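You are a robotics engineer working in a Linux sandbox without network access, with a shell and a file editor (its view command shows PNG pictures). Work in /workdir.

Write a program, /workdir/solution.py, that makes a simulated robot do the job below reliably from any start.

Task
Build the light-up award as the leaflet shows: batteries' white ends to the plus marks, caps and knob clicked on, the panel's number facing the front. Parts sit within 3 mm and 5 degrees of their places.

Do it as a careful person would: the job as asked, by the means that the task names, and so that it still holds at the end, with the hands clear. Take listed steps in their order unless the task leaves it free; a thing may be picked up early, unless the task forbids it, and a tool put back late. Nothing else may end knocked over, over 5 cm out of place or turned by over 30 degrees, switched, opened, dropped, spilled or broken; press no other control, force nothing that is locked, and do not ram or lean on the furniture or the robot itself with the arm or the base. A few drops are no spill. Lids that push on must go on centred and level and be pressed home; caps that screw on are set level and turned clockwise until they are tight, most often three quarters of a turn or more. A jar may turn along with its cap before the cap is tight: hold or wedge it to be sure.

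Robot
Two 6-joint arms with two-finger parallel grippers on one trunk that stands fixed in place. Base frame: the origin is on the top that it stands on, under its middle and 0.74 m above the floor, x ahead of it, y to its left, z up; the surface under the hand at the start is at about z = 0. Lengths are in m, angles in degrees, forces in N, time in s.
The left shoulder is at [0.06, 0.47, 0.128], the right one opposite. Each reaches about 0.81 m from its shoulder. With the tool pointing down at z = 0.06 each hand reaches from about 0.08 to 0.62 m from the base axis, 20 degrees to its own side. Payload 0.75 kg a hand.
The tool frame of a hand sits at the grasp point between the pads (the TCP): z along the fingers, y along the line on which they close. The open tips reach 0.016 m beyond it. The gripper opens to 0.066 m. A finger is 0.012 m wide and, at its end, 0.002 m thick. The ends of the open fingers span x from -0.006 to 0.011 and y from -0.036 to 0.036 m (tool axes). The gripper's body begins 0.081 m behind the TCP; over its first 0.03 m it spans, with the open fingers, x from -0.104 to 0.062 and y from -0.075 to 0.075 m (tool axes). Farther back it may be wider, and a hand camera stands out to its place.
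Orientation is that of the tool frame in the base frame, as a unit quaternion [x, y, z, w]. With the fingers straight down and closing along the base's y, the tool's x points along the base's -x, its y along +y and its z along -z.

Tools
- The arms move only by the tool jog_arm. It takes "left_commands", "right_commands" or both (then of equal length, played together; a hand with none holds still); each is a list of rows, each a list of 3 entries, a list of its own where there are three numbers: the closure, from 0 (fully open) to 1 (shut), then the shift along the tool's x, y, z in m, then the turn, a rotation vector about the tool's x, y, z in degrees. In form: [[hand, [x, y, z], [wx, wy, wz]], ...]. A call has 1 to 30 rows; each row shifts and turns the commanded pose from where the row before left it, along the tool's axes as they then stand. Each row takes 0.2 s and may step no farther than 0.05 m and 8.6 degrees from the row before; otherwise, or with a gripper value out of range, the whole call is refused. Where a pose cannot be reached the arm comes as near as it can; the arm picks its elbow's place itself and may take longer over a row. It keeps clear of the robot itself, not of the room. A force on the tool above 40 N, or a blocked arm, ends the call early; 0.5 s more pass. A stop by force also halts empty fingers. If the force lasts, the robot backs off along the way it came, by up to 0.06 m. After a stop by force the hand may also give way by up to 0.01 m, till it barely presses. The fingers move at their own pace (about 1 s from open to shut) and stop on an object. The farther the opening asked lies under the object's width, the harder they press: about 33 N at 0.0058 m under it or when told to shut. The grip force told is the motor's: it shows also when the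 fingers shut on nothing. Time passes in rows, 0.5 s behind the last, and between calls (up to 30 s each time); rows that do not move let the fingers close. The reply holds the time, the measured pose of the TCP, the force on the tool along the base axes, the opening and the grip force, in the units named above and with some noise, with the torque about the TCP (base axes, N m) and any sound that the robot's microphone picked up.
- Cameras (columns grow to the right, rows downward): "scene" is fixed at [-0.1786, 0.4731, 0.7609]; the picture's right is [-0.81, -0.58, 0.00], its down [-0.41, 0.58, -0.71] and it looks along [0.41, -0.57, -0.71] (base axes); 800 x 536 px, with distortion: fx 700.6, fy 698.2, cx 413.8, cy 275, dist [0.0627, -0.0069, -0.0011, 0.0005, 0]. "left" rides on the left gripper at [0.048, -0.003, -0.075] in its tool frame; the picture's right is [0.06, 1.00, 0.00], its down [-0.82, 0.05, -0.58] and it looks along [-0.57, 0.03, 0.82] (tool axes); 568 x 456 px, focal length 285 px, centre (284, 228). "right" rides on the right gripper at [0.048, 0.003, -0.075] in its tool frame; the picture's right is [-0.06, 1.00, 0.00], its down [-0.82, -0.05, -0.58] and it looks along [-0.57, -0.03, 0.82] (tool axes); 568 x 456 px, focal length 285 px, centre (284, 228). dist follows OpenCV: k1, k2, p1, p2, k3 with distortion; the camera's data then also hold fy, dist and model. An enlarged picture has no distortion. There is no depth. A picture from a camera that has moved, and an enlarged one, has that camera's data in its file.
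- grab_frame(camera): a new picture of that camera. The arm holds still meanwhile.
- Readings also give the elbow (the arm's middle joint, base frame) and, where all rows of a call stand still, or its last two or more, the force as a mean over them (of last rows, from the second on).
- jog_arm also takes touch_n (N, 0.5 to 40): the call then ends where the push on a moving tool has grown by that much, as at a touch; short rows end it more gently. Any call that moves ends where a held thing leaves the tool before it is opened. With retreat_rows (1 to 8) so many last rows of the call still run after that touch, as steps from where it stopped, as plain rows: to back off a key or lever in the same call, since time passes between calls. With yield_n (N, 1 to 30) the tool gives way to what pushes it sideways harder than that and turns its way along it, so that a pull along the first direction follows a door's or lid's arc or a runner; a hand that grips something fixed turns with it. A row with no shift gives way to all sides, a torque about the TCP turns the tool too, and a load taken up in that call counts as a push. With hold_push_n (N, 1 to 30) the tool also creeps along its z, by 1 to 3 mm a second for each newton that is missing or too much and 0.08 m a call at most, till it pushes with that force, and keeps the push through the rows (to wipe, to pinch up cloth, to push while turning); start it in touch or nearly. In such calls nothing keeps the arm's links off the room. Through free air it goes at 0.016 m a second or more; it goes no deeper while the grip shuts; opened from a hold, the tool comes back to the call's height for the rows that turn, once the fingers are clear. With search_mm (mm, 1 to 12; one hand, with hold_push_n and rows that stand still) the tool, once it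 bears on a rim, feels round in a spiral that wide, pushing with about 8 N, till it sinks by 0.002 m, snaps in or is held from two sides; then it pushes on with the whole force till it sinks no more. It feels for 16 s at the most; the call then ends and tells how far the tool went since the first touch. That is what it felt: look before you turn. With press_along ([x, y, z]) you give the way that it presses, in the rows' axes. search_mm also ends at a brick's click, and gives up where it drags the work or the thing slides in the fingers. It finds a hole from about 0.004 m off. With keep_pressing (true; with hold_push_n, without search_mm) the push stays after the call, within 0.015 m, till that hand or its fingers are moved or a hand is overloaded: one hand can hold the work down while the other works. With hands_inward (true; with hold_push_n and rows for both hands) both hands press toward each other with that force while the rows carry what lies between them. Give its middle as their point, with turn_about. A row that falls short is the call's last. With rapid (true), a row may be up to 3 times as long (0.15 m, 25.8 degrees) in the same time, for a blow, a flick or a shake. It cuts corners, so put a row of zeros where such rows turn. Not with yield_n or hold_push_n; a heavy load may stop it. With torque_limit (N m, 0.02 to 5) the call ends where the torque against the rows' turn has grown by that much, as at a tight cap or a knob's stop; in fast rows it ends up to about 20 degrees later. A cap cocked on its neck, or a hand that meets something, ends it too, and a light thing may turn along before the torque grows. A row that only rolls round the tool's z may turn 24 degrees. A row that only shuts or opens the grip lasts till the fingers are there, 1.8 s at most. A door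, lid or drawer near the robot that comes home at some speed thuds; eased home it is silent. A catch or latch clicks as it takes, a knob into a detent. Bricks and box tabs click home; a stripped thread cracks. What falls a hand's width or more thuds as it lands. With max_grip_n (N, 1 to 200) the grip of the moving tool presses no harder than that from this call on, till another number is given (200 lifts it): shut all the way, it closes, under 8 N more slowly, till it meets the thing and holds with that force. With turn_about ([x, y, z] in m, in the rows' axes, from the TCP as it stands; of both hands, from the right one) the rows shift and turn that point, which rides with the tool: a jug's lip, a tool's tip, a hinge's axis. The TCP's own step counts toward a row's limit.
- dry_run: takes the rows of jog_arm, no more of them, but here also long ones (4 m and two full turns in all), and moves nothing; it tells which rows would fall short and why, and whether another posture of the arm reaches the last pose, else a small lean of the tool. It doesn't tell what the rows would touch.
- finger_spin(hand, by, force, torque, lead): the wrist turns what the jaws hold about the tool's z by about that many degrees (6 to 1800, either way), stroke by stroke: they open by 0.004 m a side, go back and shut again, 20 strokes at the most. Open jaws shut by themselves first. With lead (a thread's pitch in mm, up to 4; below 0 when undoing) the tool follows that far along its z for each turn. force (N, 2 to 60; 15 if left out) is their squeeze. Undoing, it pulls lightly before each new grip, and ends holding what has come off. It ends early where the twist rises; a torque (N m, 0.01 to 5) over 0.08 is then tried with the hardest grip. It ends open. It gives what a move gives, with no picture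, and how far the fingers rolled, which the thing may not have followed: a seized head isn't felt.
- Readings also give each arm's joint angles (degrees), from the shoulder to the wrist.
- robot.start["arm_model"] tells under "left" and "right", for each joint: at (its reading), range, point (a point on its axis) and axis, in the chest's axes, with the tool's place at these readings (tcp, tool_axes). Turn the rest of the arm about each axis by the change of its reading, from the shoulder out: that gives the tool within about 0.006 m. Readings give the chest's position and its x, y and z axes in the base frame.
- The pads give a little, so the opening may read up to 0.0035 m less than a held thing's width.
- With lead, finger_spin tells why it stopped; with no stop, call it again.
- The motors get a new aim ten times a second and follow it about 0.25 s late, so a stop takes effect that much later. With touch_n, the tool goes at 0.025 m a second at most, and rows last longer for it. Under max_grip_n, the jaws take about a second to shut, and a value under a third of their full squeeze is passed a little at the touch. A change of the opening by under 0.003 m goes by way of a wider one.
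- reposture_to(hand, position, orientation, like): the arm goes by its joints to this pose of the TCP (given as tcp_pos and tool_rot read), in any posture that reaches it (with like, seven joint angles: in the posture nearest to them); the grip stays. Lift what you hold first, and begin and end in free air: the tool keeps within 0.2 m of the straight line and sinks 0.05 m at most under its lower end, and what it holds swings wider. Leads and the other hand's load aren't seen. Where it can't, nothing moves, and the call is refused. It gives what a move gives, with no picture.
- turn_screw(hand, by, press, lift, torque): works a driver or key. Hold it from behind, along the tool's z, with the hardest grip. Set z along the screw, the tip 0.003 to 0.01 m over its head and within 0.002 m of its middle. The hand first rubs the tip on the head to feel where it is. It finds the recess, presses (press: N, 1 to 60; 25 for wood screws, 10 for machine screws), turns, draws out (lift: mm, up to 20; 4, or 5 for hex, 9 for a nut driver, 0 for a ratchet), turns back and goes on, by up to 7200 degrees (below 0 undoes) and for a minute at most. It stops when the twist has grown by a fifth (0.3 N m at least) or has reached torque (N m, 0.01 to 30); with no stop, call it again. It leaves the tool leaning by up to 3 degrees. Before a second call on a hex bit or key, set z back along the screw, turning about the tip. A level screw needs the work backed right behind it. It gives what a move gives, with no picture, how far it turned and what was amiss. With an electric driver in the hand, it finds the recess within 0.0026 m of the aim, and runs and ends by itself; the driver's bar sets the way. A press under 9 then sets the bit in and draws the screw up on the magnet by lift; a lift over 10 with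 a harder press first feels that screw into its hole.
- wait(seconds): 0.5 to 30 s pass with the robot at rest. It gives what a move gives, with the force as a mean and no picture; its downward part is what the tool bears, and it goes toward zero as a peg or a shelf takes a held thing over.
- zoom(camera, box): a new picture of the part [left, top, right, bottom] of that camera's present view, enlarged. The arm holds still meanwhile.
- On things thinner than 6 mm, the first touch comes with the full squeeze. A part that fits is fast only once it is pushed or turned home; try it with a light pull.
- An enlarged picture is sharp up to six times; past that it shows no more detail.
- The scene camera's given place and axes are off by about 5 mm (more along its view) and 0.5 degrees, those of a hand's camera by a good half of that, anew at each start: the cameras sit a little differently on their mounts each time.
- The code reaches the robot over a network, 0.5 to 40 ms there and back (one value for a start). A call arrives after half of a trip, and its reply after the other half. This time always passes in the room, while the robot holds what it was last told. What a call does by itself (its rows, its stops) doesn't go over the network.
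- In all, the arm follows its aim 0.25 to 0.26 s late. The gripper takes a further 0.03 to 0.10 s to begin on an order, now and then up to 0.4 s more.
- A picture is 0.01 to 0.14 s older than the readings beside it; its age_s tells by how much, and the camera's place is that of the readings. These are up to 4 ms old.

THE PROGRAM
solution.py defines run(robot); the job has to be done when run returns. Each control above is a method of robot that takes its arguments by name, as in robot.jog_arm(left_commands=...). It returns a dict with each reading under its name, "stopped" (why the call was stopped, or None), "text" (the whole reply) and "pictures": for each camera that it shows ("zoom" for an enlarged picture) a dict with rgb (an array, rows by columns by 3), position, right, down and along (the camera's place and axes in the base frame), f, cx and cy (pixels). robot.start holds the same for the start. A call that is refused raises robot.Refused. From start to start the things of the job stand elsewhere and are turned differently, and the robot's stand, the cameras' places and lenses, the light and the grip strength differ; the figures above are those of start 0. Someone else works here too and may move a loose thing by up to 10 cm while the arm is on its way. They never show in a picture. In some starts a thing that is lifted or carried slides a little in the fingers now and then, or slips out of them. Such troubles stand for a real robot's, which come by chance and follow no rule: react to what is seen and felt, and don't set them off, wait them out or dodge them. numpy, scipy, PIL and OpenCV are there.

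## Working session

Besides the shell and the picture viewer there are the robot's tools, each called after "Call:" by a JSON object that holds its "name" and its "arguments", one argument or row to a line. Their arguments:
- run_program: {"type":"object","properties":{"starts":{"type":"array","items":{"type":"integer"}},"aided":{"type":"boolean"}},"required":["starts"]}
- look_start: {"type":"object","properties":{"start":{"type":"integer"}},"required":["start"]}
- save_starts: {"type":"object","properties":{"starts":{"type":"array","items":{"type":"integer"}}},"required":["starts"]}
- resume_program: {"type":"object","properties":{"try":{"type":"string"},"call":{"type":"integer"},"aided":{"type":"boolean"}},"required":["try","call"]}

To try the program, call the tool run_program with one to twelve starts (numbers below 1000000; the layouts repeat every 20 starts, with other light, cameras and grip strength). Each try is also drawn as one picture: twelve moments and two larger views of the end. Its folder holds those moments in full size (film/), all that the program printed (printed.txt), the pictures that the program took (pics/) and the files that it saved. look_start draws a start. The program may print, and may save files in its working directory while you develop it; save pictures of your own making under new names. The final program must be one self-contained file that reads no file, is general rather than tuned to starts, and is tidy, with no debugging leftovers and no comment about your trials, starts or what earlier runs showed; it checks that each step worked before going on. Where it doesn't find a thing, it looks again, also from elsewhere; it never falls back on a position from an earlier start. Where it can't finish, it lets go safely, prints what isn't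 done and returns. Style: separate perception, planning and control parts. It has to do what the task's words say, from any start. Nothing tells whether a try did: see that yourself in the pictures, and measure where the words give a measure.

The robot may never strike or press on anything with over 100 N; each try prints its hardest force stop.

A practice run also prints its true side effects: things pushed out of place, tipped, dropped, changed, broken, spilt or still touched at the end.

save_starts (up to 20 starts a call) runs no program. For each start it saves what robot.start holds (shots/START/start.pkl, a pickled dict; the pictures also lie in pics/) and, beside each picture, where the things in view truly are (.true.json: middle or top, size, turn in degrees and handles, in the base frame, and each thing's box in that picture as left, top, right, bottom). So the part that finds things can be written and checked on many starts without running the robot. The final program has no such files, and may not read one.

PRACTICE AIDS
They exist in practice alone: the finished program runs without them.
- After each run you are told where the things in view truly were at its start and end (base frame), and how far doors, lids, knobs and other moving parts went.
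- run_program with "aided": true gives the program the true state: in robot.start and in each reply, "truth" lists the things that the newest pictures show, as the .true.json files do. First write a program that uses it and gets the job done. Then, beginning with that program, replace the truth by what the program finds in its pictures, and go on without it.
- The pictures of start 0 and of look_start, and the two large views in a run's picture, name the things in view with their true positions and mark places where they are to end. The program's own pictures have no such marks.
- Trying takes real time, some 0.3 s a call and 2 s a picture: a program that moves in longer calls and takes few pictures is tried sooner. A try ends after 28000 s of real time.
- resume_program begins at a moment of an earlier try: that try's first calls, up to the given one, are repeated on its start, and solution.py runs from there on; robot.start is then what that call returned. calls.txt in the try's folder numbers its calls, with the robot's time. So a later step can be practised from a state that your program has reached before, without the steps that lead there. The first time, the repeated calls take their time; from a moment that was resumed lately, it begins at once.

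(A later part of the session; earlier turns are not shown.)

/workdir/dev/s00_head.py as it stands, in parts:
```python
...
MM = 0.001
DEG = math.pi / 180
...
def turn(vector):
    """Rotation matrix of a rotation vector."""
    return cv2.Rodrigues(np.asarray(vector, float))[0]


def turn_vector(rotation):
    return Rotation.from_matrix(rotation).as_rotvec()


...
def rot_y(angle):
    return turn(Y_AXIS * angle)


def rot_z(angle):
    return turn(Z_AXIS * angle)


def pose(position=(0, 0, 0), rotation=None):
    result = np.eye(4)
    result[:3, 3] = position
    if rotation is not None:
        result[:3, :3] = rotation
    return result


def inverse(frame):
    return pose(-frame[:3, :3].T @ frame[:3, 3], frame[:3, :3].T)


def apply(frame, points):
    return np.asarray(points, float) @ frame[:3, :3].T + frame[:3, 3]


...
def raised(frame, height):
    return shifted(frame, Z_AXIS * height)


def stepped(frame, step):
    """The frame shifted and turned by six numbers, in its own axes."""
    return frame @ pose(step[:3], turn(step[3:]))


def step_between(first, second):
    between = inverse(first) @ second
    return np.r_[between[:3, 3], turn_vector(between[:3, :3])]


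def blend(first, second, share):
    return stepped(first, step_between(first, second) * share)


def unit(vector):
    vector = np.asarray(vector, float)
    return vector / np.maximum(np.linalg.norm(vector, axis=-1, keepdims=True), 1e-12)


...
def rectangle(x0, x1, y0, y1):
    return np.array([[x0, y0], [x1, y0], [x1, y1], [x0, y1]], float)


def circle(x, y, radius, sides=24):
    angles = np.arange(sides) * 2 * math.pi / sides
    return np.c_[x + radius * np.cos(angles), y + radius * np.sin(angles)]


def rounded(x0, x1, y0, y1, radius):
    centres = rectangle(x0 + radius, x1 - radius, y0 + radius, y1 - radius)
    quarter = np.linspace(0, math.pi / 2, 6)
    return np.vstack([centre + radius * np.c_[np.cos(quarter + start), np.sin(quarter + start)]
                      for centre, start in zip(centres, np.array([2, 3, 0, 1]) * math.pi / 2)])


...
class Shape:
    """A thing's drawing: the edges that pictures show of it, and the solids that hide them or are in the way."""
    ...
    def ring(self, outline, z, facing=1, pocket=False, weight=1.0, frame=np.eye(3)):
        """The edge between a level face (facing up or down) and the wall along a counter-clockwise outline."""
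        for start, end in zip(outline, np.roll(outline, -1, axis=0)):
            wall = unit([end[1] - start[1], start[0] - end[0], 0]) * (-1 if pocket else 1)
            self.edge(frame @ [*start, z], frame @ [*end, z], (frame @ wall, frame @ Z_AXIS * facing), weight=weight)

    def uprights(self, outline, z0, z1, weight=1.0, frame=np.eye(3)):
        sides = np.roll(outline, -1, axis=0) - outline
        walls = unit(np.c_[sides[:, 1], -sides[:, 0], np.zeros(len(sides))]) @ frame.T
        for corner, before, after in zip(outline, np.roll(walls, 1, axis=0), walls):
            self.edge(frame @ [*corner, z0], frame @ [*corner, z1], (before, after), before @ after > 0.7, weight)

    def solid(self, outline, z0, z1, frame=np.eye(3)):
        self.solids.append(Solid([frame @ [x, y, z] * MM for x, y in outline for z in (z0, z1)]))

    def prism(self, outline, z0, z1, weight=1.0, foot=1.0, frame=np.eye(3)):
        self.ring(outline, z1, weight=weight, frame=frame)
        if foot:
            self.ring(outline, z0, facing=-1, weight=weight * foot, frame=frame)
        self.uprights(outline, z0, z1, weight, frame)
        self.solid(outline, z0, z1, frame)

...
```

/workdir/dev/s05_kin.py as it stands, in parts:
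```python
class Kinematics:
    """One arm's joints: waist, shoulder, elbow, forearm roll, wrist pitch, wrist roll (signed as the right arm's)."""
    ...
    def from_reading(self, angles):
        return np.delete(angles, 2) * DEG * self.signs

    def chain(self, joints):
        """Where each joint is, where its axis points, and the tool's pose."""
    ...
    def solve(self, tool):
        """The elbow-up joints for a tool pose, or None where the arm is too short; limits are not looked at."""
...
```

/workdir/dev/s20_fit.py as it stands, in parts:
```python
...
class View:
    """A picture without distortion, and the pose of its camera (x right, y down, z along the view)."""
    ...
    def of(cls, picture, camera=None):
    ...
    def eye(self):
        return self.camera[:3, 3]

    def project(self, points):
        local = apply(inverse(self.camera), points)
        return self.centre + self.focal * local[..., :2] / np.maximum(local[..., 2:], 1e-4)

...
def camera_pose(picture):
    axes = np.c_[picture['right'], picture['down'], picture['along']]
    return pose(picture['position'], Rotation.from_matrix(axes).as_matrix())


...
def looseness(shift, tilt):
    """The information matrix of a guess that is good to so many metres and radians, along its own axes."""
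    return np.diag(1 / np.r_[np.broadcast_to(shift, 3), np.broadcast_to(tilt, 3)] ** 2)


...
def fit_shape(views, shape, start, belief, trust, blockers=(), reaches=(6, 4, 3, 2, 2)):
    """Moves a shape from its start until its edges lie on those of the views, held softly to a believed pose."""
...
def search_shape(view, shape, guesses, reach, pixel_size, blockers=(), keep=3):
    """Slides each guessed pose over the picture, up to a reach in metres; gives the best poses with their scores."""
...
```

```bash
cd /workdir/dev; cat > s40_hand.py <<'E'


# ======================================================================================================================
# Control: one soft arm with its gripper and camera
# ======================================================================================================================

class Setback(Exception):
    """A step did not go as planned; the job looks again and repeats it."""


class Hand:
    """Moves an arm in true poses: it keeps track of the command, the calibration and the joints' friction."""

    FULL_OPENING = 0.066
    PLAY = np.array([0.22, 1.9, 0.6, 0.22, 0.35, 0.3]) * DEG     # a turning joint trails its command by half of this
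    JOINT_GROUPS = ([3, 4, 5], [0, 3, 4, 5], [0, 2, 3, 4, 5], [0, 1, 2, 3, 4, 5])

    def __init__(self, robot, side):
        self.robot, self.side = robot, side
        self.arm = Kinematics(side, robot.start)
        self.sounds = []
        self.take(robot.start)
        self.command = self.joints.copy()
        self.way = np.zeros(6)
        self.droop = np.array([0, 0.5, 0, 0, 0, 0]) * DEG
        self.closure = 0.0
        self.lost_command = False
        self.given_mount = inverse(self.arm.tool(self.joints)) @ camera_pose(robot.start['pictures'][side])
        self.offsets, self.mount = np.zeros(6), self.given_mount.copy()
        self.held = None

    # ---- readings

    def take(self, reply):
        """Keeps a reply's readings; joints and pose, each rounded, together give finer joint angles."""
        joints = self.arm.from_reading(reply[f'{self.side}_joint angles'])
        tool = pose(reply[f'{self.side}_tcp_pos'], Rotation.from_quat(reply[f'{self.side}_tool_rot']).as_matrix())
        rates = self.arm.rates(joints)
        weighted = rates.T @ looseness(0.07 * MM, 0.05 * DEG)
        self.joints = joints + np.linalg.solve(weighted @ rates + np.eye(6) / (0.04 * DEG) ** 2,
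                                               weighted @ step_between(self.arm.tool(joints), tool))
        self.width = reply[f'{self.side}_width']
        self.force = np.array(reply.get(f'{self.side}_mean force', reply[f'{self.side}_force']))
        self.sounds += [str(value) for name, value in reply.items() if 'sound' in name or 'heard' in name]

    @property
    def tool(self):
        return self.arm.tool(self.joints + self.offsets)

    def joints_for(self, tool):
        joints = self.arm.solve(tool)
        return None if joints is None else joints - self.offsets

    def leeway(self, tool):
        return self.arm.leeway(self.joints_for(tool))

    # ---- pictures

    def look(self, box=None):
        if box is None:
            picture = self.robot.grab_frame(camera=self.side)['pictures'][self.side]
        else:
            picture = self.robot.zoom(camera=self.side, box=box)['pictures']['zoom']
        read_tool = camera_pose(picture) @ inverse(self.given_mount)
        joints = self.joints + np.linalg.solve(self.arm.rates(self.joints),
                                               step_between(self.arm.tool(self.joints), read_tool))
        view = View.of(picture, self.arm.tool(joints + self.offsets) @ self.mount)
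        view.joints = joints
        return view

    # ---- moves

    def send(self, commands, rest=1, **options):
        """Plays a list of commanded joint sets as rows, then so many rows that stand still."""
        rows, tool = [], self.arm.tool(self.command)
        for joints in commands:
            goal = self.arm.tool(joints)
            step = step_between(tool, goal)
            count = math.ceil(max(np.linalg.norm(step[:3]) / 0.045, np.linalg.norm(step[3:]) / (8 * DEG), 1e-6))
            for part in [blend(tool, goal, (index + 1) / count) for index in range(count)]:
                step = step_between(tool, part)
                rows.append([self.closure, step[:3].tolist(), (step[3:] / DEG).tolist()])
                tool = part
            self.command = joints
        rows += [[self.closure, [0, 0, 0], [0, 0, 0]]] * rest
        for first in range(0, len(rows), 30):
            reply = self.robot.jog_arm(**{f'{self.side}_commands': rows[first:first + 30]}, **options)
            self.take(reply)
            trouble = reply['stopped'] or next((text for name, text in reply.items() if 'out of reach' in name), None)
            if trouble:
                self.lost_command = True
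                raise Setback(f'the {self.side} arm stopped: {trouble}')

    def follow(self, path):
        """Runs along a list of joint sets, each joint commanded ahead by what its friction takes."""
        commands, before = [], self.joints
        for joints in path:
            moving = np.abs(joints - before) > 0.05 * DEG
            self.way = np.where(moving, np.sign(joints - before), self.way)
            commands.append(joints - self.droop + 0.45 * self.way * self.PLAY)
            before = joints
        self.send(commands, rest=2)
        self.droop += 0.3 * (self.joints - path[-1])

    def line_to(self, goal, step=0.02):
        """The joint sets along a straight line of the TCP, or None if it leaves the arm's reach."""
        return straight_path(self.arm, self.joints + self.offsets, goal, step, self.offsets)

    def slide(self, goal, step=0.02):
        path = self.line_to(goal, step)
        if path is None:
            raise Setback(f'the {self.side} arm cannot reach its goal')
        self.follow(path)

    def nudge(self, change):
        """Turns joints by small amounts; one that turns back is first taken through most of its friction."""
        way = np.sign(change)
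        turning_back = (way != 0) & (way != self.way)
        self.way = np.where(way != 0, way, self.way)
        self.send([self.command + change + 0.6 * turning_back * way * self.PLAY])

    def miss(self, goal, point):
        """What still parts the tool from a goal: the shift of a point that rides with it, and the turn (base axes)."""
        tool = self.tool
        return np.r_[apply(goal, point) - apply(tool, point), turn_vector(goal[:3, :3] @ tool[:3, :3].T)]

    def correction(self, goal, point, tolerance):
        """The joint turns that close the miss, left to the smooth-running wrist where that is enough."""
        points, axes, tool = self.arm.chain(self.joints + self.offsets)
        rates = np.vstack([np.cross(axes, apply(tool, point) - points).T, axes.T]) / tolerance[:, None]
        miss = self.miss(goal, point) / tolerance
        for group in self.JOINT_GROUPS:
            change = np.zeros(6)
            change[group] = np.linalg.lstsq(rates[:, group], miss, rcond=None)[0]
            if np.abs(miss - rates @ change).max() < 0.75:
                break
        return np.where(np.abs(rates * change).max(axis=0) > 0.25, change, 0)

    def settle(self, goal, point=(0, 0, 0), across=0.5 * MM, height=1.0 * MM, angle=0.7 * DEG, tries=14):
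        """Corrects the pose until the readings are within the tolerances; tells whether they are."""
        tolerance = np.array([across, across, height, angle, angle, angle])
        stalled = np.zeros(6)
        for _ in range(tries):
            if (np.abs(self.miss(goal, point)) < tolerance).all():
                return True
            change, before = self.correction(goal, point, tolerance), self.joints
            self.nudge(change + np.sign(change) * (stalled == np.sign(change)) * 0.15 * self.PLAY)
            stalled = np.sign(change) * (np.abs(self.joints - before) < 0.25 * np.abs(change))
        return bool((np.abs(self.miss(goal, point)) < tolerance).all())

    def open_to(self, width, **options):
        self.closure = float(np.clip(1 - width / self.FULL_OPENING, 0, 1))
        self.send([], rest=2, **options)


def straight_path(arm, start, goal, step, offsets):
    """Joint sets that take the TCP straight to a goal while the wrist turns the way that its joints allow."""
    end, first = arm.solve(goal), arm.tool(start)
    if arm.leeway(end) < -4 * DEG:
        return None
    count = math.ceil(max(np.linalg.norm(goal[:3, 3] - first[:3, 3]) / step, np.abs(end - start).max() / (7 * DEG), 1))
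    path = []
    for share in np.arange(1, count + 1) / count:
        mixed = start + share * (end - start)
        joints = arm.solve(pose(first[:3, 3] + share * (goal[:3, 3] - first[:3, 3]), arm.tool(mixed)[:3, :3]))
        if arm.leeway(joints) < -4 * DEG or np.abs(joints - mixed).max() > 70 * DEG:
            return None
        path.append(joints - offsets)
    return path
E
cat > s10_kit.py <<'E'


# ======================================================================================================================
# The kit and the hand, drawn in millimetres
# The base's frame stands under its middle: x to the back, y to the left, z up.
# ======================================================================================================================

BOARD_TOP = 0.015
RIM, FLOOR = 28, 6
POSTS = ((18, 81), (18, -81))
SHAFT = (-28, -81)


def draw_base():
    shape = Shape(2.5)
    outline, cavity = rounded(-51, 51, -95, 95, 8), rounded(-41, 41, -68, 68, 4)
    shape.ring(outline, RIM)
    shape.ring(outline, 0, facing=-1, weight=0.5)
    shape.uprights(outline, 0, RIM)
    shape.ring(cavity, RIM, pocket=True)
    shape.ring(cavity, FLOOR, pocket=True, weight=0.5)
    shape.solid(rectangle(-45, 45, -90, 90), 0, FLOOR)
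    for (x, y), radius, top in ((POSTS[0], 4, 44), (POSTS[1], 4, 44), (SHAFT, 3, 45)):
        shape.ring(circle(x, y, radius - 0.9, 16), top, weight=2)
        shape.ring(circle(x, y, radius, 16), RIM, facing=-1)
        shape.uprights(circle(x, y, radius), RIM, top - 1)
        shape.solid(circle(x, y, radius, 8), RIM, top - 1)
    cross = np.vstack([np.array([(1.4, 1.4), (1.4, 5), (-1.4, 5)]) @ rot_z(-quarter * math.pi / 2)[:2, :2]
                       for quarter in range(4)])
    bracket = np.array([(11.7, 48.3), (11.7, 67), (-11.7, 67), (-11.7, 48.3), (-8, 48.3), (-8, 61), (8, 61), (8, 48.3)])
    for side in (-1, 1):
        shape.solid(rectangle(41 * side, 51 * side, -88, 88), 0, RIM)
        shape.solid(rounded(-51, 51, *sorted((68 * side, 95 * side)), 8)[[0, 5, 6, 11, 12, 17, 18, 23]], 0, RIM)
        shape.solid(rectangle(-51, 51, 68 * side, 80 * side), 0, RIM)
        bay = 27.5 * side
        shape.ring(rectangle(-1.4, 1.4, bay + 10, bay + 20), FLOOR, weight=2)
        shape.ring(cross + [0, bay - 15], FLOOR, weight=2)
        shape.ring(bracket * side + [18, 0], 12.5)
        shape.ring(bracket * side + [18, 0], FLOOR, facing=-1, weight=0.5)
        shape.solid(rectangle(6.3, 29.7, 61 * side, 67 * side), FLOOR, 12.5)
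        for x in (6.3, 26):
            shape.solid(rectangle(x, x + 3.7, 48.3 * side, 67 * side), FLOOR, 12.5)
        for x, y in itertools.product((-28.5, -10), (bay - 17, bay + 17)):
            shape.prism(rectangle(x, x + 2.5, y - 3, y + 3), FLOOR, 17, foot=0.5)
        shape.prism(rectangle(*sorted((52.5 * side, 62 * side)), -71.1, 71.1), 0, 9, weight=0.15)
        shape.prism(rectangle(-38, 38, *sorted((96.5 * side, 106 * side))), 0, 9, weight=0.15)
    for y in (-55, 0, 55):
        shape.prism(rectangle(-23, -13, y - 1, y + 1), FLOOR, 20.5, foot=0)
    return shape


BASE = draw_base()
E
cat > probe3.py <<'E'
import pickle
from scipy.optimize import least_squares
D=rot_y(np.pi)
def fingermask(v):
    m=(cv2.GaussianBlur(v.rgb,(0,0),1).max(2)<75).astype(np.uint8);m[:155]=0;m=cv2.morphologyEx(m,cv2.MORPH_OPEN,np.ones((5,5)))
    n,l,st,_=cv2.connectedComponentsWithStats(m);o=np.zeros_like(m)
    for i in range(1,n):
        if st[i,4]>2500 and st[i,1]+st[i,3]>=m.shape[0]-1: o[l==i]=1
    v.valid=cv2.dilate(o,np.ones((7,7)))==0
def boxof(v,X,m=1.3):
    u=v.project(X);c=(u.min(0)+u.max(0))/2;h=(u.max(0)-u.min(0))/2*m;W,H=v.size
    return [int(max(0,c[0]-h[0])),int(max(0,c[1]-h[1])),int(min(W,c[0]+h[0])),int(min(H,c[1]+h[1]))]
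def corners(c,sz): return np.array([[c[0]+a*sz[0]/2,c[1]+b*sz[1]/2,c[2]+d*sz[2]/2] for a in(-1,1) for b in(-1,1) for d in(-1,1)])
def aim(Rm,at,dist,side=0): return pose(at-Rm@unit([-.2,side,1])*dist-Rm@[0.048,0,-0.075],Rm)
def calib(a,B):
    rng=np.random.default_rng(2);E=[]
    while len(E)<12:
        Rm=turn(np.r_[rng.uniform(-30,30,2)*DEG*(len(E)%2),0])@rot_z(rng.uniform(-80,80)*DEG)@D
        T=aim(Rm,B[:3,3]+[0,0,.02],rng.uniform(.2,.27),rng.uniform(-.2,.2))
        if T[2,3]<.13 or a.leeway(T)<0 or a.line_to(T) is None: continue
        a.slide(T);v=a.look();fingermask(v);ray=unit(B[:3,3]-v.eye)
        gs=[pose(B[:3,3]+ray*d,turn(ray*x*DEG)) for x in(0,-3,3,-6,6) for d in(0,-.008,.008)]
        f=max([fit_shape([v],BASE,r[1],B,looseness(.03,.1),reaches=(8,6,4,3,2,2,2)) for r in search_shape(v,BASE,gs,0.035,0.001,keep=2)],key=lambda f:f.support)
        E.append((v.joints,inverse(v.camera)@f.place,np.linalg.cholesky(np.linalg.inv(np.linalg.inv(f.information)+np.diag(np.r_[[.0003]*3,[.05*DEG]*3]**2)))))
    sc=np.r_[[2*DEG]*6,[3*MM]*3,[.3*DEG]*3]
    cam=lambda x,q:stepped(a.arm.tool(q+x[:6]),x[6:])@a.given_mount
    r=least_squares(lambda y:np.concatenate([L.T@step_between(p,inverse(cam(y*sc,q))@B) for q,p,L in E]+[y]),np.zeros(12));x=r.x*sc
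    a.offsets=x[:6];a.mount=stepped(np.eye(4),x[6:])@a.given_mount;print(a.side,'cal',r.cost,(x[:6]/DEG).round(2),(x[6:9]/MM).round(1))
def pack(v): return (v.rgb,v.camera,v.focal,v.centre)
E
cat > p3.py <<'E'
def run(robot):
    np.set_printoptions(precision=2,suppress=True,linewidth=200)
    B=pose([0.257,0,0.015]);L,R=Hand(robot,'left'),Hand(robot,'right');out=[]
    truth={}
    for t in robot.start['truth']: truth.setdefault(t['name'],t)
    S=View.of(robot.start['pictures']['scene'])
    L.slide(pose([0.33,0.42,0.26],D));R.slide(pose([0.33,-0.42,0.26],D))
    out.append(('scene base',pack(View.of(robot.zoom(camera='scene',box=boxof(S,corners(B[:3,3]+[0,0,.02],[.11,.2,.05]),1.1))['pictures']['zoom']))))
    rng=np.random.default_rng(0)
    for a,sg,names in((R,-1,['slotted cover','dome cap','dimmer knob']),(L,1,['led bar','teal battery','engraved panel'])):
        a.slide(pose([0.28,sg*0.1,0.24],D));calib(a,B)
        for k in range(8):
            T=pose(B[:3,3]+[rng.uniform(-.03,.03),rng.uniform(-.06,.06),.09],rot_z(rng.uniform(-1,1))@D)
            if a.leeway(T)<0: continue
            a.slide(raised(T,.04));a.slide(T);m0=a.miss(T,[0,0,0]);n=len(a.sounds);t0=robot.wait(seconds=.5)['time']
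            ok=a.settle(T,across=.3*MM);t1=robot.wait(seconds=.5)['time'];s='%s first %s ok %s n %.0f '%(a.side,m0[:3]*1e3,ok,(t1-t0-.5)/.92)
            for i in range(1,7):
                G=raised(T,-.003*i);a.nudge(a.joints_for(G)-a.joints);s+=str((a.miss(G,[0,0,0])[:3]*1e3).round(1))
            print(s)
        for yaw in(0,90,45):
            T=pose([.22,sg*.14,.17],rot_z(yaw*DEG)@D);a.slide(T)
            for w in((.066,.0) if yaw<90 else (.03,)):
                a.open_to(w);a.open_to(w)
                out.append(('hand',a.side,a.tool,a.width,a.mount,pack(View.of(robot.zoom(camera='scene',box=boxof(S,corners(T[:3,3]+[0,0,.09],[.2,.2,.22]),1.0))['pictures']['zoom'])),pack(a.look()),pack(a.look([134,110,434,290]))))
        a.open_to(.066)
        for n in names:
            t=truth[n];c=np.array(t['centre']);r=max(t['size'])
            for yaw,tilt in((0,0),(70,20),(-70,20),(0,35)):
                Rm=rot_z(yaw*DEG)@rot_y(-tilt*DEG)@D
                T=aim(Rm,c,{'slotted cover':.24,'engraved panel':.26}.get(n,.16))
                if n=='engraved panel': T[2,3]=max(T[2,3],.2)
                U=pose(np.r_[T[:2,3],.22],Rm)
                if T[2,3]<.07 or a.leeway(T)<0 or a.line_to(U) is None: continue
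                a.slide(U);a.slide(T);v=a.look();z=a.look(boxof(v,corners(c,[r,r,t['size'][2]]),1.1 if r>.06 else 1.5));out.append((n,t,pack(v),pack(z)));a.slide(U)
        a.slide(pose([0.33,sg*0.42,0.26],D))
    pickle.dump(out,open('log.pkl','wb'))
E
cat s00_head.py s05_kin.py s10_kit.py s20_fit.py s40_hand.py probe3.py p3.py > ../solution.py
```

```text
(no output)
```

Call:
{"name": "run_program", "arguments": {
  "starts": [17,5],
  "aided": true
}}

```text
start 17: the program crashed; ended at 573 s after 468 calls; force stops 1, the hardest at 64 N; side effects: ls panel is still touched; picture: runs/006_start17/film.png
truly, at the start (base frame, m): led bar middle [0.426, 0.295, 0.023], turned 82.0 degrees; slotted cover middle [0.307, -0.208, 0.034], turned 87.0 degrees; engraved panel middle [0.392, 0.25, 0.082], turned -90.0 degrees; teal battery middle [0.434, 0.188, 0.022], turned -172.0 degrees; teal battery middle [0.403, 0.01, 0.022], turned -37.0 degrees; dome cap middle [0.2, -0.131, 0.022], turned 84.0 degrees; dome cap middle [0.192, -0.24, 0.022], turned -90.0 degrees; dimmer knob middle [0.192, -0.31, 0.023], turned -90.0 degrees; light base middle [0.257, 0.0, 0.038], turned -90.0 degrees; light kit board middle [0.277, 0.0, 0.019], turned -90.0 degrees; light-up award leaflet middle [0.572, 0.0, 0.133], turned -90.0 degrees
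truly, at the end (base frame, m): led bar middle [0.426, 0.295, 0.023], turned 82.0 degrees; slotted cover middle [0.307, -0.208, 0.034], turned 87.0 degrees; engraved panel middle [0.399, 0.25, 0.082], turned -90.0 degrees; teal battery middle [0.434, 0.188, 0.022], turned -172.0 degrees; teal battery middle [0.403, 0.01, 0.022], turned -37.0 degrees; dome cap middle [0.2, -0.131, 0.022], turned 84.0 degrees; dome cap middle [0.192, -0.24, 0.022], turned -90.0 degrees; dimmer knob middle [0.192, -0.31, 0.023], turned -90.0 degrees; light-up award leaflet middle [0.572, 0.0, 0.133], turned -90.0 degrees; light kit board middle [0.277, 0.0, 0.019], turned -90.0 degrees; light base middle [0.257, 0.0, 0.038], turned -90.0 degrees
 0.3  0.4 -1. ][ 0.3 -0.2 -2. ][0.4 0.7 4.2][0.7 1.8 1. ]
right first [-1.02 -0.15 -2.46] ok True n 5 [-0.3 -1.1 -0.5][-0.2  0.3 -0.8][-0.1  0.  -1. ][ 0.8 -0.1 -1.1][ 0.  -0.5 -0. ][ 0.3 -0.2  0.2]
right first [-0.62 -0.44 -3.75] ok True n 15 [-0.3 -1.1 -1.7][0.6 0.1 0. ][ 0.5  0.2 -0.8][ 0.4  0.4 -0.4][-0.4  0.  -0.8][-1.  -0.4 -0. ]
left cal 33.436943962687664 [-0.06  0.01 -0.15 -0.79 -0.46  1.04] [-0.6 -1.2 -4.2]
left first [-0.27 -0.83 -0.2 ] ok True n 5 [ 1.   0.3 -0. ][-0.3 -0.5  1.7][-0.  -0.   0.5][-0.1  0.3 -1.3][ 0.2 -0.1  0.2][ 0.1 -0.2 -2.6]
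left first [-0.21  1.45 -3.22] ok True n 7 [ 0.1  1.4 -1.8][ 1.1 -0.2  2.6][-0.4  0.1 -0.6][ 0.3 -0.  -1.9][ 0.1  0.  -1.5][ 0.1 -0.2  1. ]
left first [-0.38  0.14 -0.83] ok True n 3 [0.3 0.3 1. ][0.6 0.8 0.7][ 1.2 -1.   3.1][-0.5  0.5 -0. ][-0.7 -1.5  0.3][ 0.3  0.6 -2.3]
left first [ 0.8  -1.24  0.77] ok True n 12 [ 0.3 -0.7 -2.7][ 0.  -0.9 -1. ][-0.3  0.5 -1.3][ 0.7  0.9 -0.1][-0.4 -0.8 -0.4][-0.  -0.2  1.3]
left first [-0.71 -0.1  -2.73] ok True n 4 [-0.8  2.1 -2.4][ 0.2  0.1 -0.8][ 0.9 -0.4  0.4][ 0.9 -0.8  0.3][-0.6  0.4 -0.7][-0.9  0.9  0.9]
left first [ 0.13  0.55 -3.04] ok True n 2 [-0.3 -0.3  0.9][ 0.3  0.1 -0.2][ 0.1 -0.4  0.1][ 1.2 -0.4  2.6][-0.6  0.3  0.9][-0.4  0.8 -0.5]
left first [ 0.69  0.13 -2.  ] ok True n 4 [-1.3 -0.1  3.2][-0.9 -0.5  0.9][ 1.1 -0.1  1.2][-0.1 -0.7  0.3][-0.2  1.6 -2.5][-0.   0.6 -3.8]
left first [-0.97  0.24  6.92] ok True n 8 [ 0.8  0.3 -4.3][-1.8  1.3 -6. ][-1.3  0.2  1.1][ 0.3 -0.3  1.3][ 0.9 -0.8  6.4][ 0.9 -0.7  3.2]
Traceback (most recent call last):
  File "solution.py", line 735, in run
    a.slide(U);a.slide(T);v=a.look();z=a.look(boxof(v,corners(c,[r,r,t['size'][2]]),1.1 if r>.06 else 1.5));out.append((n,t,pack(v),pack(z)));a.slide(U)
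               ~~~~~~~^^^
  File "solution.py", line 616, in slide
    self.follow(path)
    ~~~~~~~~~~~^^^^^^
  File "solution.py", line 605, in follow
    self.send(commands, rest=2)
    ~~~~~~~~~^^^^^^^^^^^^^^^^^^
  File "solution.py", line 595, in send
    raise Setback(f'the {self.side} arm stopped: {trouble}')
<run_path>.Setback: the left arm stopped: stopped in row 7 (left hand): the force on the tool passed its limit at 64 N (the readings are from after the stop); the commanded pose is now the measured one

start 5: the program ran to its end; ended at 610 s after 494 calls; force stops 0; side effects: none; picture: runs/006_start5/film.png
truly, at the start (base frame, m): led bar middle [0.188, 0.309, 0.023], turned 6.0 degrees; slotted cover middle [0.368, -0.271, 0.034], turned 57.0 degrees; engraved panel middle [0.392, 0.25, 0.082], turned -90.0 degrees; teal battery middle [0.212, -0.131, 0.022], turned 162.0 degrees; teal battery middle [0.182, 0.112, 0.022], turned 98.0 degrees; dome cap middle [0.192, -0.18, 0.022], turned -90.0 degrees; dome cap middle [0.204, -0.226, 0.022], turned -99.0 degrees; dimmer knob middle [0.208, -0.263, 0.023], turned 81.0 degrees
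truly, at the end (base frame, m): led bar middle [0.188, 0.309, 0.023], turned 6.0 degrees; slotted cover middle [0.368, -0.271, 0.034], turned 57.0 degrees; engraved panel middle [0.392, 0.25, 0.082], turned -90.0 degrees; teal battery middle [0.212, -0.131, 0.022], turned 162.0 degrees; teal battery middle [0.182, 0.112, 0.022], turned 98.0 degrees; dome cap middle [0.192, -0.18, 0.022], turned -90.0 degrees; dome cap middle [0.204, -0.226, 0.022], turned -99.0 degrees; dimmer knob middle [0.208, -0.263, 0.023], turned 81.0 degrees
right cal 100.084887643491 [ 1.42  0.4  -0.28 -4.16 -0.79 -1.62] [-1.5 -0.2  1.1]
right first [-0.56  0.53 -3.45] ok True n 5 [-0.5 -1.4 -1.7][ 0.4  0.2 -1.1][ 0.5 -0.5  0.2][-0.7 -0.2 -0.2][0.2 0.1 0.7][-0.1 -0.3 -0.5]
right first [-0.67  1.15  6.79] ok True n 4 [-0.2 -0.5  2.1][ 0.3 -0.   3.4][0.3 0.5 4. ][ 0.2  0.  -1.4][ 0.  -1.  -0.9][ 0.2 -0.1  0.6]
right first [-0.38 -0.4   5.15] ok True n 3 [ 0.6 -0.4 -1.5][ 1.2 -0.7 -1.9][-0.7  0.5 -1.2][-0.8  0.2 -3.9][-0.6  0.7 -3.1][-0.3  0.5 -2.4]
right first [ 0.39 -0.21  6.39] ok True n 9 [-0.9  0.3 -7.2][-0.2 -0.3 -2.6][ 0.3 -0.  -1.4][0.4 0.6 3.1][-0.4  0.5  2.6][-0.1  0.7  6. ]
right first [-0.78  1.48 -6.18] ok True n 3 [-0.1 -1.4 -0.7][ 0.3 -1.2 -0. ][-0.4 -0.4 -0.7][-0.1  0.6 -0.2][-0.3  0.1 -0.3][-1.  -0.2 -0.7]
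right first [-0.1   1.42  7.45] ok False n 15 [-0.  -0.5  3.3][0.3 0.3 2.4][0.2 0.2 2.5][ 0.2 -0.7 -0.4][ 0.  -0.5  1.2][0.1 1.7 1.9]
right first [ 0.5  -1.41 -6.66] ok True n 2 [-0.3  0.9  0.3][-0.1  0.2  1.6][-0.6 -0.3 -0.3][-0.3  1.2  2.5][-0.6  0.  -1.4][-0.8 -0.1 -0.8]
right first [-0.24 -0.64 -1.54] ok True n 6 [-0.2 -0.1 -1.2][ 0.5  0.7 -0.2][-0.1 -0.   1.5][-0.1 -0.  -1.3][ 0.  -1.  -1.5][ 0.2 -0.5 -0.2]
left cal 31.664625589810655 [ 0.89 -0.07  0.03 -1.64  0.61  0.86] [ 1.5 -2.  -4.1]
left first [-0.54  0.56 -0.98] ok False n 15 [-0.  -1.1  1.9][0.  0.5 1.5][-0.1 -0.2  2.5][-0.5  0.1 -0.6][ 1.  -0.3  0.2][ 0.4  0.3 -1.9]
left first [-0.92 -0.49 -2.53] ok True n 10 [-0.4  2.  -3.2][ 0.8 -0.1 -0.8][-0.3 -0.1 -0. ][ 0.1 -0.8  2.3][-0.1  1.  -0. ][-0.1  0.  -0.6]
left first [-0.39  0.51  2.11] ok True n 5 [ 0.  -0.4  0.8][ 0.1 -0.7  0.4][ 0.1 -0.3  2.6][-0.1  0.6 -3.7][-0.3  0.4 -0.3][-0.2 -0.4 -1.4]
left first [ 0.59 -1.49 -2.87] ok True n 9 [-0.9  1.  -1.6][-0.6  0.4  0.4][-0.5  0.  -1.7][-0.1  0.8 -4. ][ 0.1 -1.3  0. ][ 0.3 -0.7 -1.5]
left first [-1.32  1.38 -2.91] ok True n 6 [ 0.6  0.8 -0.9][-0.4  0.3 -2.5][-0.2  0.3  0.4][0.  0.2 0.1][ 0.3 -0.9  0.6][ 0.1 -0.5  0.3]
left first [-0.79 -1.06 -2.05] ok False n 15 [ 0.1  0.8 -1.7][-1.2 -0.3  0.8][-0.7 -0.3 -0. ][-0.5 -0.1 -2.3][ 1.4 -0.2  0. ][ 0.2 -0.   2.9]
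left first [-1.3   1.65 -1.29] ok False n 15 [-0.5  1.2 -0.5][-0.1  0.6 -1.2][-0.  -0.1  1.4][-0.1  0.1 -0.9][-0.4  0.3 -0.3][ 0.8 -0.3 -0.1]
left first [ 0.79 -0.58  6.59] ok False n 15 [0.5 0.5 0.9][2.  0.2 3.9][ 0.4 -0.1 -2. ][-1.6  0.3 -3.8][-0.5 -0.6  2.6][ 0.9 -0.5 -0.3]
```

```bash
cd /workdir; cat runs/006*/printed.txt
```

```text
right cal 75.15263223917215 [-1.39 -0.58  0.34  3.51  0.46  1.  ] [ 3.7  0.4 -0.1]
right first [-0.71 -2.5  -1.53] ok True n 12 [-0.1 -0.1 -2.6][ 0.   0.5 -3.5][-0.2  0.1 -1. ][ 0.6 -0.4 -0.9][ 0.3 -0.9  0.4][0.1 1.2 1.5]
right first [ 0.03 -1.02 -0.59] ok True n 9 [ 0.4  0.5 -3.9][-0.4 -1.1 -6. ][-0.1  0.1  1.5][ 0.2  0.2 -1. ][-0.1 -0.3 -0.3][0.  0.5 0.3]
right first [-0.5  -0.44  0.76] ok True n 14 [-1.7 -0.8  0.3][-0.1 -0.3 -0. ][-0.   0.8  1.8][-0.5  0.3  1.5][ 0.3  0.6 -0.6][-0.2 -0.4 -3.1]
right first [0.64 0.01 6.62] ok False n 15 [-0.6 -0.   4.1][1.  0.3 0.4][-0.4 -0.7 -0.6][0.3 0.4 3.3][ 0.4  0.4 -4.5][-0.6 -1.1 -2.9]
right first [-0.53 -1.6  -4.28] ok True n 10 [-0.5  0.  -1.3][-0.4  0.4 -1.5][ 0.6 -0.3 -0.2][-0.  -0.3  0.6][0.4 0.2 0. ][-1.   0.1 -0.1]
right first [-0.11 -1.13 -0.64] ok True n 10 [-0.9 -1.6 -1.4][-0.2 -0.3 -2.5][ 0.3  0.4 -1. ][ 0.3 -0.2 -2. ][0.4 0.7 4.2][0.7 1.8 1. ]
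right first [-1.02 -0.15 -2.46] ok True n 5 [-0.3 -1.1 -0.5][-0.2  0.3 -0.8][-0.1  0.  -1. ][ 0.8 -0.1 -1.1][ 0.  -0.5 -0. ][ 0.3 -0.2  0.2]
right first [-0.62 -0.44 -3.75] ok True n 15 [-0.3 -1.1 -1.7][0.6 0.1 0. ][ 0.5  0.2 -0.8][ 0.4  0.4 -0.4][-0.4  0.  -0.8][-1.  -0.4 -0. ]
left cal 33.436943962687664 [-0.06  0.01 -0.15 -0.79 -0.46  1.04] [-0.6 -1.2 -4.2]
left first [-0.27 -0.83 -0.2 ] ok True n 5 [ 1.   0.3 -0. ][-0.3 -0.5  1.7][-0.  -0.   0.5][-0.1  0.3 -1.3][ 0.2 -0.1  0.2][ 0.1 -0.2 -2.6]
left first [-0.21  1.45 -3.22] ok True n 7 [ 0.1  1.4 -1.8][ 1.1 -0.2  2.6][-0.4  0.1 -0.6][ 0.3 -0.  -1.9][ 0.1  0.  -1.5][ 0.1 -0.2  1. ]
left first [-0.38  0.14 -0.83] ok True n 3 [0.3 0.3 1. ][0.6 0.8 0.7][ 1.2 -1.   3.1][-0.5  0.5 -0. ][-0.7 -1.5  0.3][ 0.3  0.6 -2.3]
left first [ 0.8  -1.24  0.77] ok True n 12 [ 0.3 -0.7 -2.7][ 0.  -0.9 -1. ][-0.3  0.5 -1.3][ 0.7  0.9 -0.1][-0.4 -0.8 -0.4][-0.  -0.2  1.3]
left first [-0.71 -0.1  -2.73] ok True n 4 [-0.8  2.1 -2.4][ 0.2  0.1 -0.8][ 0.9 -0.4  0.4][ 0.9 -0.8  0.3][-0.6  0.4 -0.7][-0.9  0.9  0.9]
left first [ 0.13  0.55 -3.04] ok True n 2 [-0.3 -0.3  0.9][ 0.3  0.1 -0.2][ 0.1 -0.4  0.1][ 1.2 -0.4  2.6][-0.6  0.3  0.9][-0.4  0.8 -0.5]
left first [ 0.69  0.13 -2.  ] ok True n 4 [-1.3 -0.1  3.2][-0.9 -0.5  0.9][ 1.1 -0.1  1.2][-0.1 -0.7  0.3][-0.2  1.6 -2.5][-0.   0.6 -3.8]
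left first [-0.97  0.24  6.92] ok True n 8 [ 0.8  0.3 -4.3][-1.8  1.3 -6. ][-1.3  0.2  1.1][ 0.3 -0.3  1.3][ 0.9 -0.8  6.4][ 0.9 -0.7  3.2]
Traceback (most recent call last):
  File "solution.py", line 735, in run
    a.slide(U);a.slide(T);v=a.look();z=a.look(boxof(v,corners(c,[r,r,t['size'][2]]),1.1 if r>.06 else 1.5));out.append((n,t,pack(v),pack(z)));a.slide(U)
               ~~~~~~~^^^
  File "solution.py", line 616, in slide
    self.follow(path)
    ~~~~~~~~~~~^^^^^^
  File "solution.py", line 605, in follow
    self.send(commands, rest=2)
    ~~~~~~~~~^^^^^^^^^^^^^^^^^^
  File "solution.py", line 595, in send
    raise Setback(f'the {self.side} arm stopped: {trouble}')
<run_path>.Setback: the left arm stopped: stopped in row 7 (left hand): the force on the tool passed its limit at 64 N (the readings are from after the stop); the commanded pose is now the measured one
right cal 100.084887643491 [ 1.42  0.4  -0.28 -4.16 -0.79 -1.62] [-1.5 -0.2  1.1]
right first [-0.56  0.53 -3.45] ok True n 5 [-0.5 -1.4 -1.7][ 0.4  0.2 -1.1][ 0.5 -0.5  0.2][-0.7 -0.2 -0.2][0.2 0.1 0.7][-0.1 -0.3 -0.5]
right first [-0.67  1.15  6.79] ok True n 4 [-0.2 -0.5  2.1][ 0.3 -0.   3.4][0.3 0.5 4. ][ 0.2  0.  -1.4][ 0.  -1.  -0.9][ 0.2 -0.1  0.6]
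right first [-0.38 -0.4   5.15] ok True n 3 [ 0.6 -0.4 -1.5][ 1.2 -0.7 -1.9][-0.7  0.5 -1.2][-0.8  0.2 -3.9][-0.6  0.7 -3.1][-0.3  0.5 -2.4]
right first [ 0.39 -0.21  6.39] ok True n 9 [-0.9  0.3 -7.2][-0.2 -0.3 -2.6][ 0.3 -0.  -1.4][0.4 0.6 3.1][-0.4  0.5  2.6][-0.1  0.7  6. ]
right first [-0.78  1.48 -6.18] ok True n 3 [-0.1 -1.4 -0.7][ 0.3 -1.2 -0. ][-0.4 -0.4 -0.7][-0.1  0.6 -0.2][-0.3  0.1 -0.3][-1.  -0.2 -0.7]
right first [-0.1   1.42  7.45] ok False n 15 [-0.  -0.5  3.3][0.3 0.3 2.4][0.2 0.2 2.5][ 0.2 -0.7 -0.4][ 0.  -0.5  1.2][0.1 1.7 1.9]
right first [ 0.5  -1.41 -6.66] ok True n 2 [-0.3  0.9  0.3][-0.1  0.2  1.6][-0.6 -0.3 -0.3][-0.3  1.2  2.5][-0.6  0.  -1.4][-0.8 -0.1 -0.8]
right first [-0.24 -0.64 -1.54] ok True n 6 [-0.2 -0.1 -1.2][ 0.5  0.7 -0.2][-0.1 -0.   1.5][-0.1 -0.  -1.3][ 0.  -1.  -1.5][ 0.2 -0.5 -0.2]
left cal 31.664625589810655 [ 0.89 -0.07  0.03 -1.64  0.61  0.86] [ 1.5 -2.  -4.1]
left first [-0.54  0.56 -0.98] ok False n 15 [-0.  -1.1  1.9][0.  0.5 1.5][-0.1 -0.2  2.5][-0.5  0.1 -0.6][ 1.  -0.3  0.2][ 0.4  0.3 -1.9]
left first [-0.92 -0.49 -2.53] ok True n 10 [-0.4  2.  -3.2][ 0.8 -0.1 -0.8][-0.3 -0.1 -0. ][ 0.1 -0.8  2.3][-0.1  1.  -0. ][-0.1  0.  -0.6]
left first [-0.39  0.51  2.11] ok True n 5 [ 0.  -0.4  0.8][ 0.1 -0.7  0.4][ 0.1 -0.3  2.6][-0.1  0.6 -3.7][-0.3  0.4 -0.3][-0.2 -0.4 -1.4]
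left first [ 0.59 -1.49 -2.87] ok True n 9 [-0.9  1.  -1.6][-0.6  0.4  0.4][-0.5  0.  -1.7][-0.1  0.8 -4. ][ 0.1 -1.3  0. ][ 0.3 -0.7 -1.5]
left first [-1.32  1.38 -2.91] ok True n 6 [ 0.6  0.8 -0.9][-0.4  0.3 -2.5][-0.2  0.3  0.4][0.  0.2 0.1][ 0.3 -0.9  0.6][ 0.1 -0.5  0.3]
left first [-0.79 -1.06 -2.05] ok False n 15 [ 0.1  0.8 -1.7][-1.2 -0.3  0.8][-0.7 -0.3 -0. ][-0.5 -0.1 -2.3][ 1.4 -0.2  0. ][ 0.2 -0.   2.9]
left first [-1.3   1.65 -1.29] ok False n 15 [-0.5  1.2 -0.5][-0.1  0.6 -1.2][-0.  -0.1  1.4][-0.1  0.1 -0.9][-0.4  0.3 -0.3][ 0.8 -0.3 -0.1]
left first [ 0.79 -0.58  6.59] ok False n 15 [0.5 0.5 0.9][2.  0.2 3.9][ 0.4 -0.1 -2. ][-1.6  0.3 -3.8][-0.5 -0.6  2.6][ 0.9 -0.5 -0.3]
```

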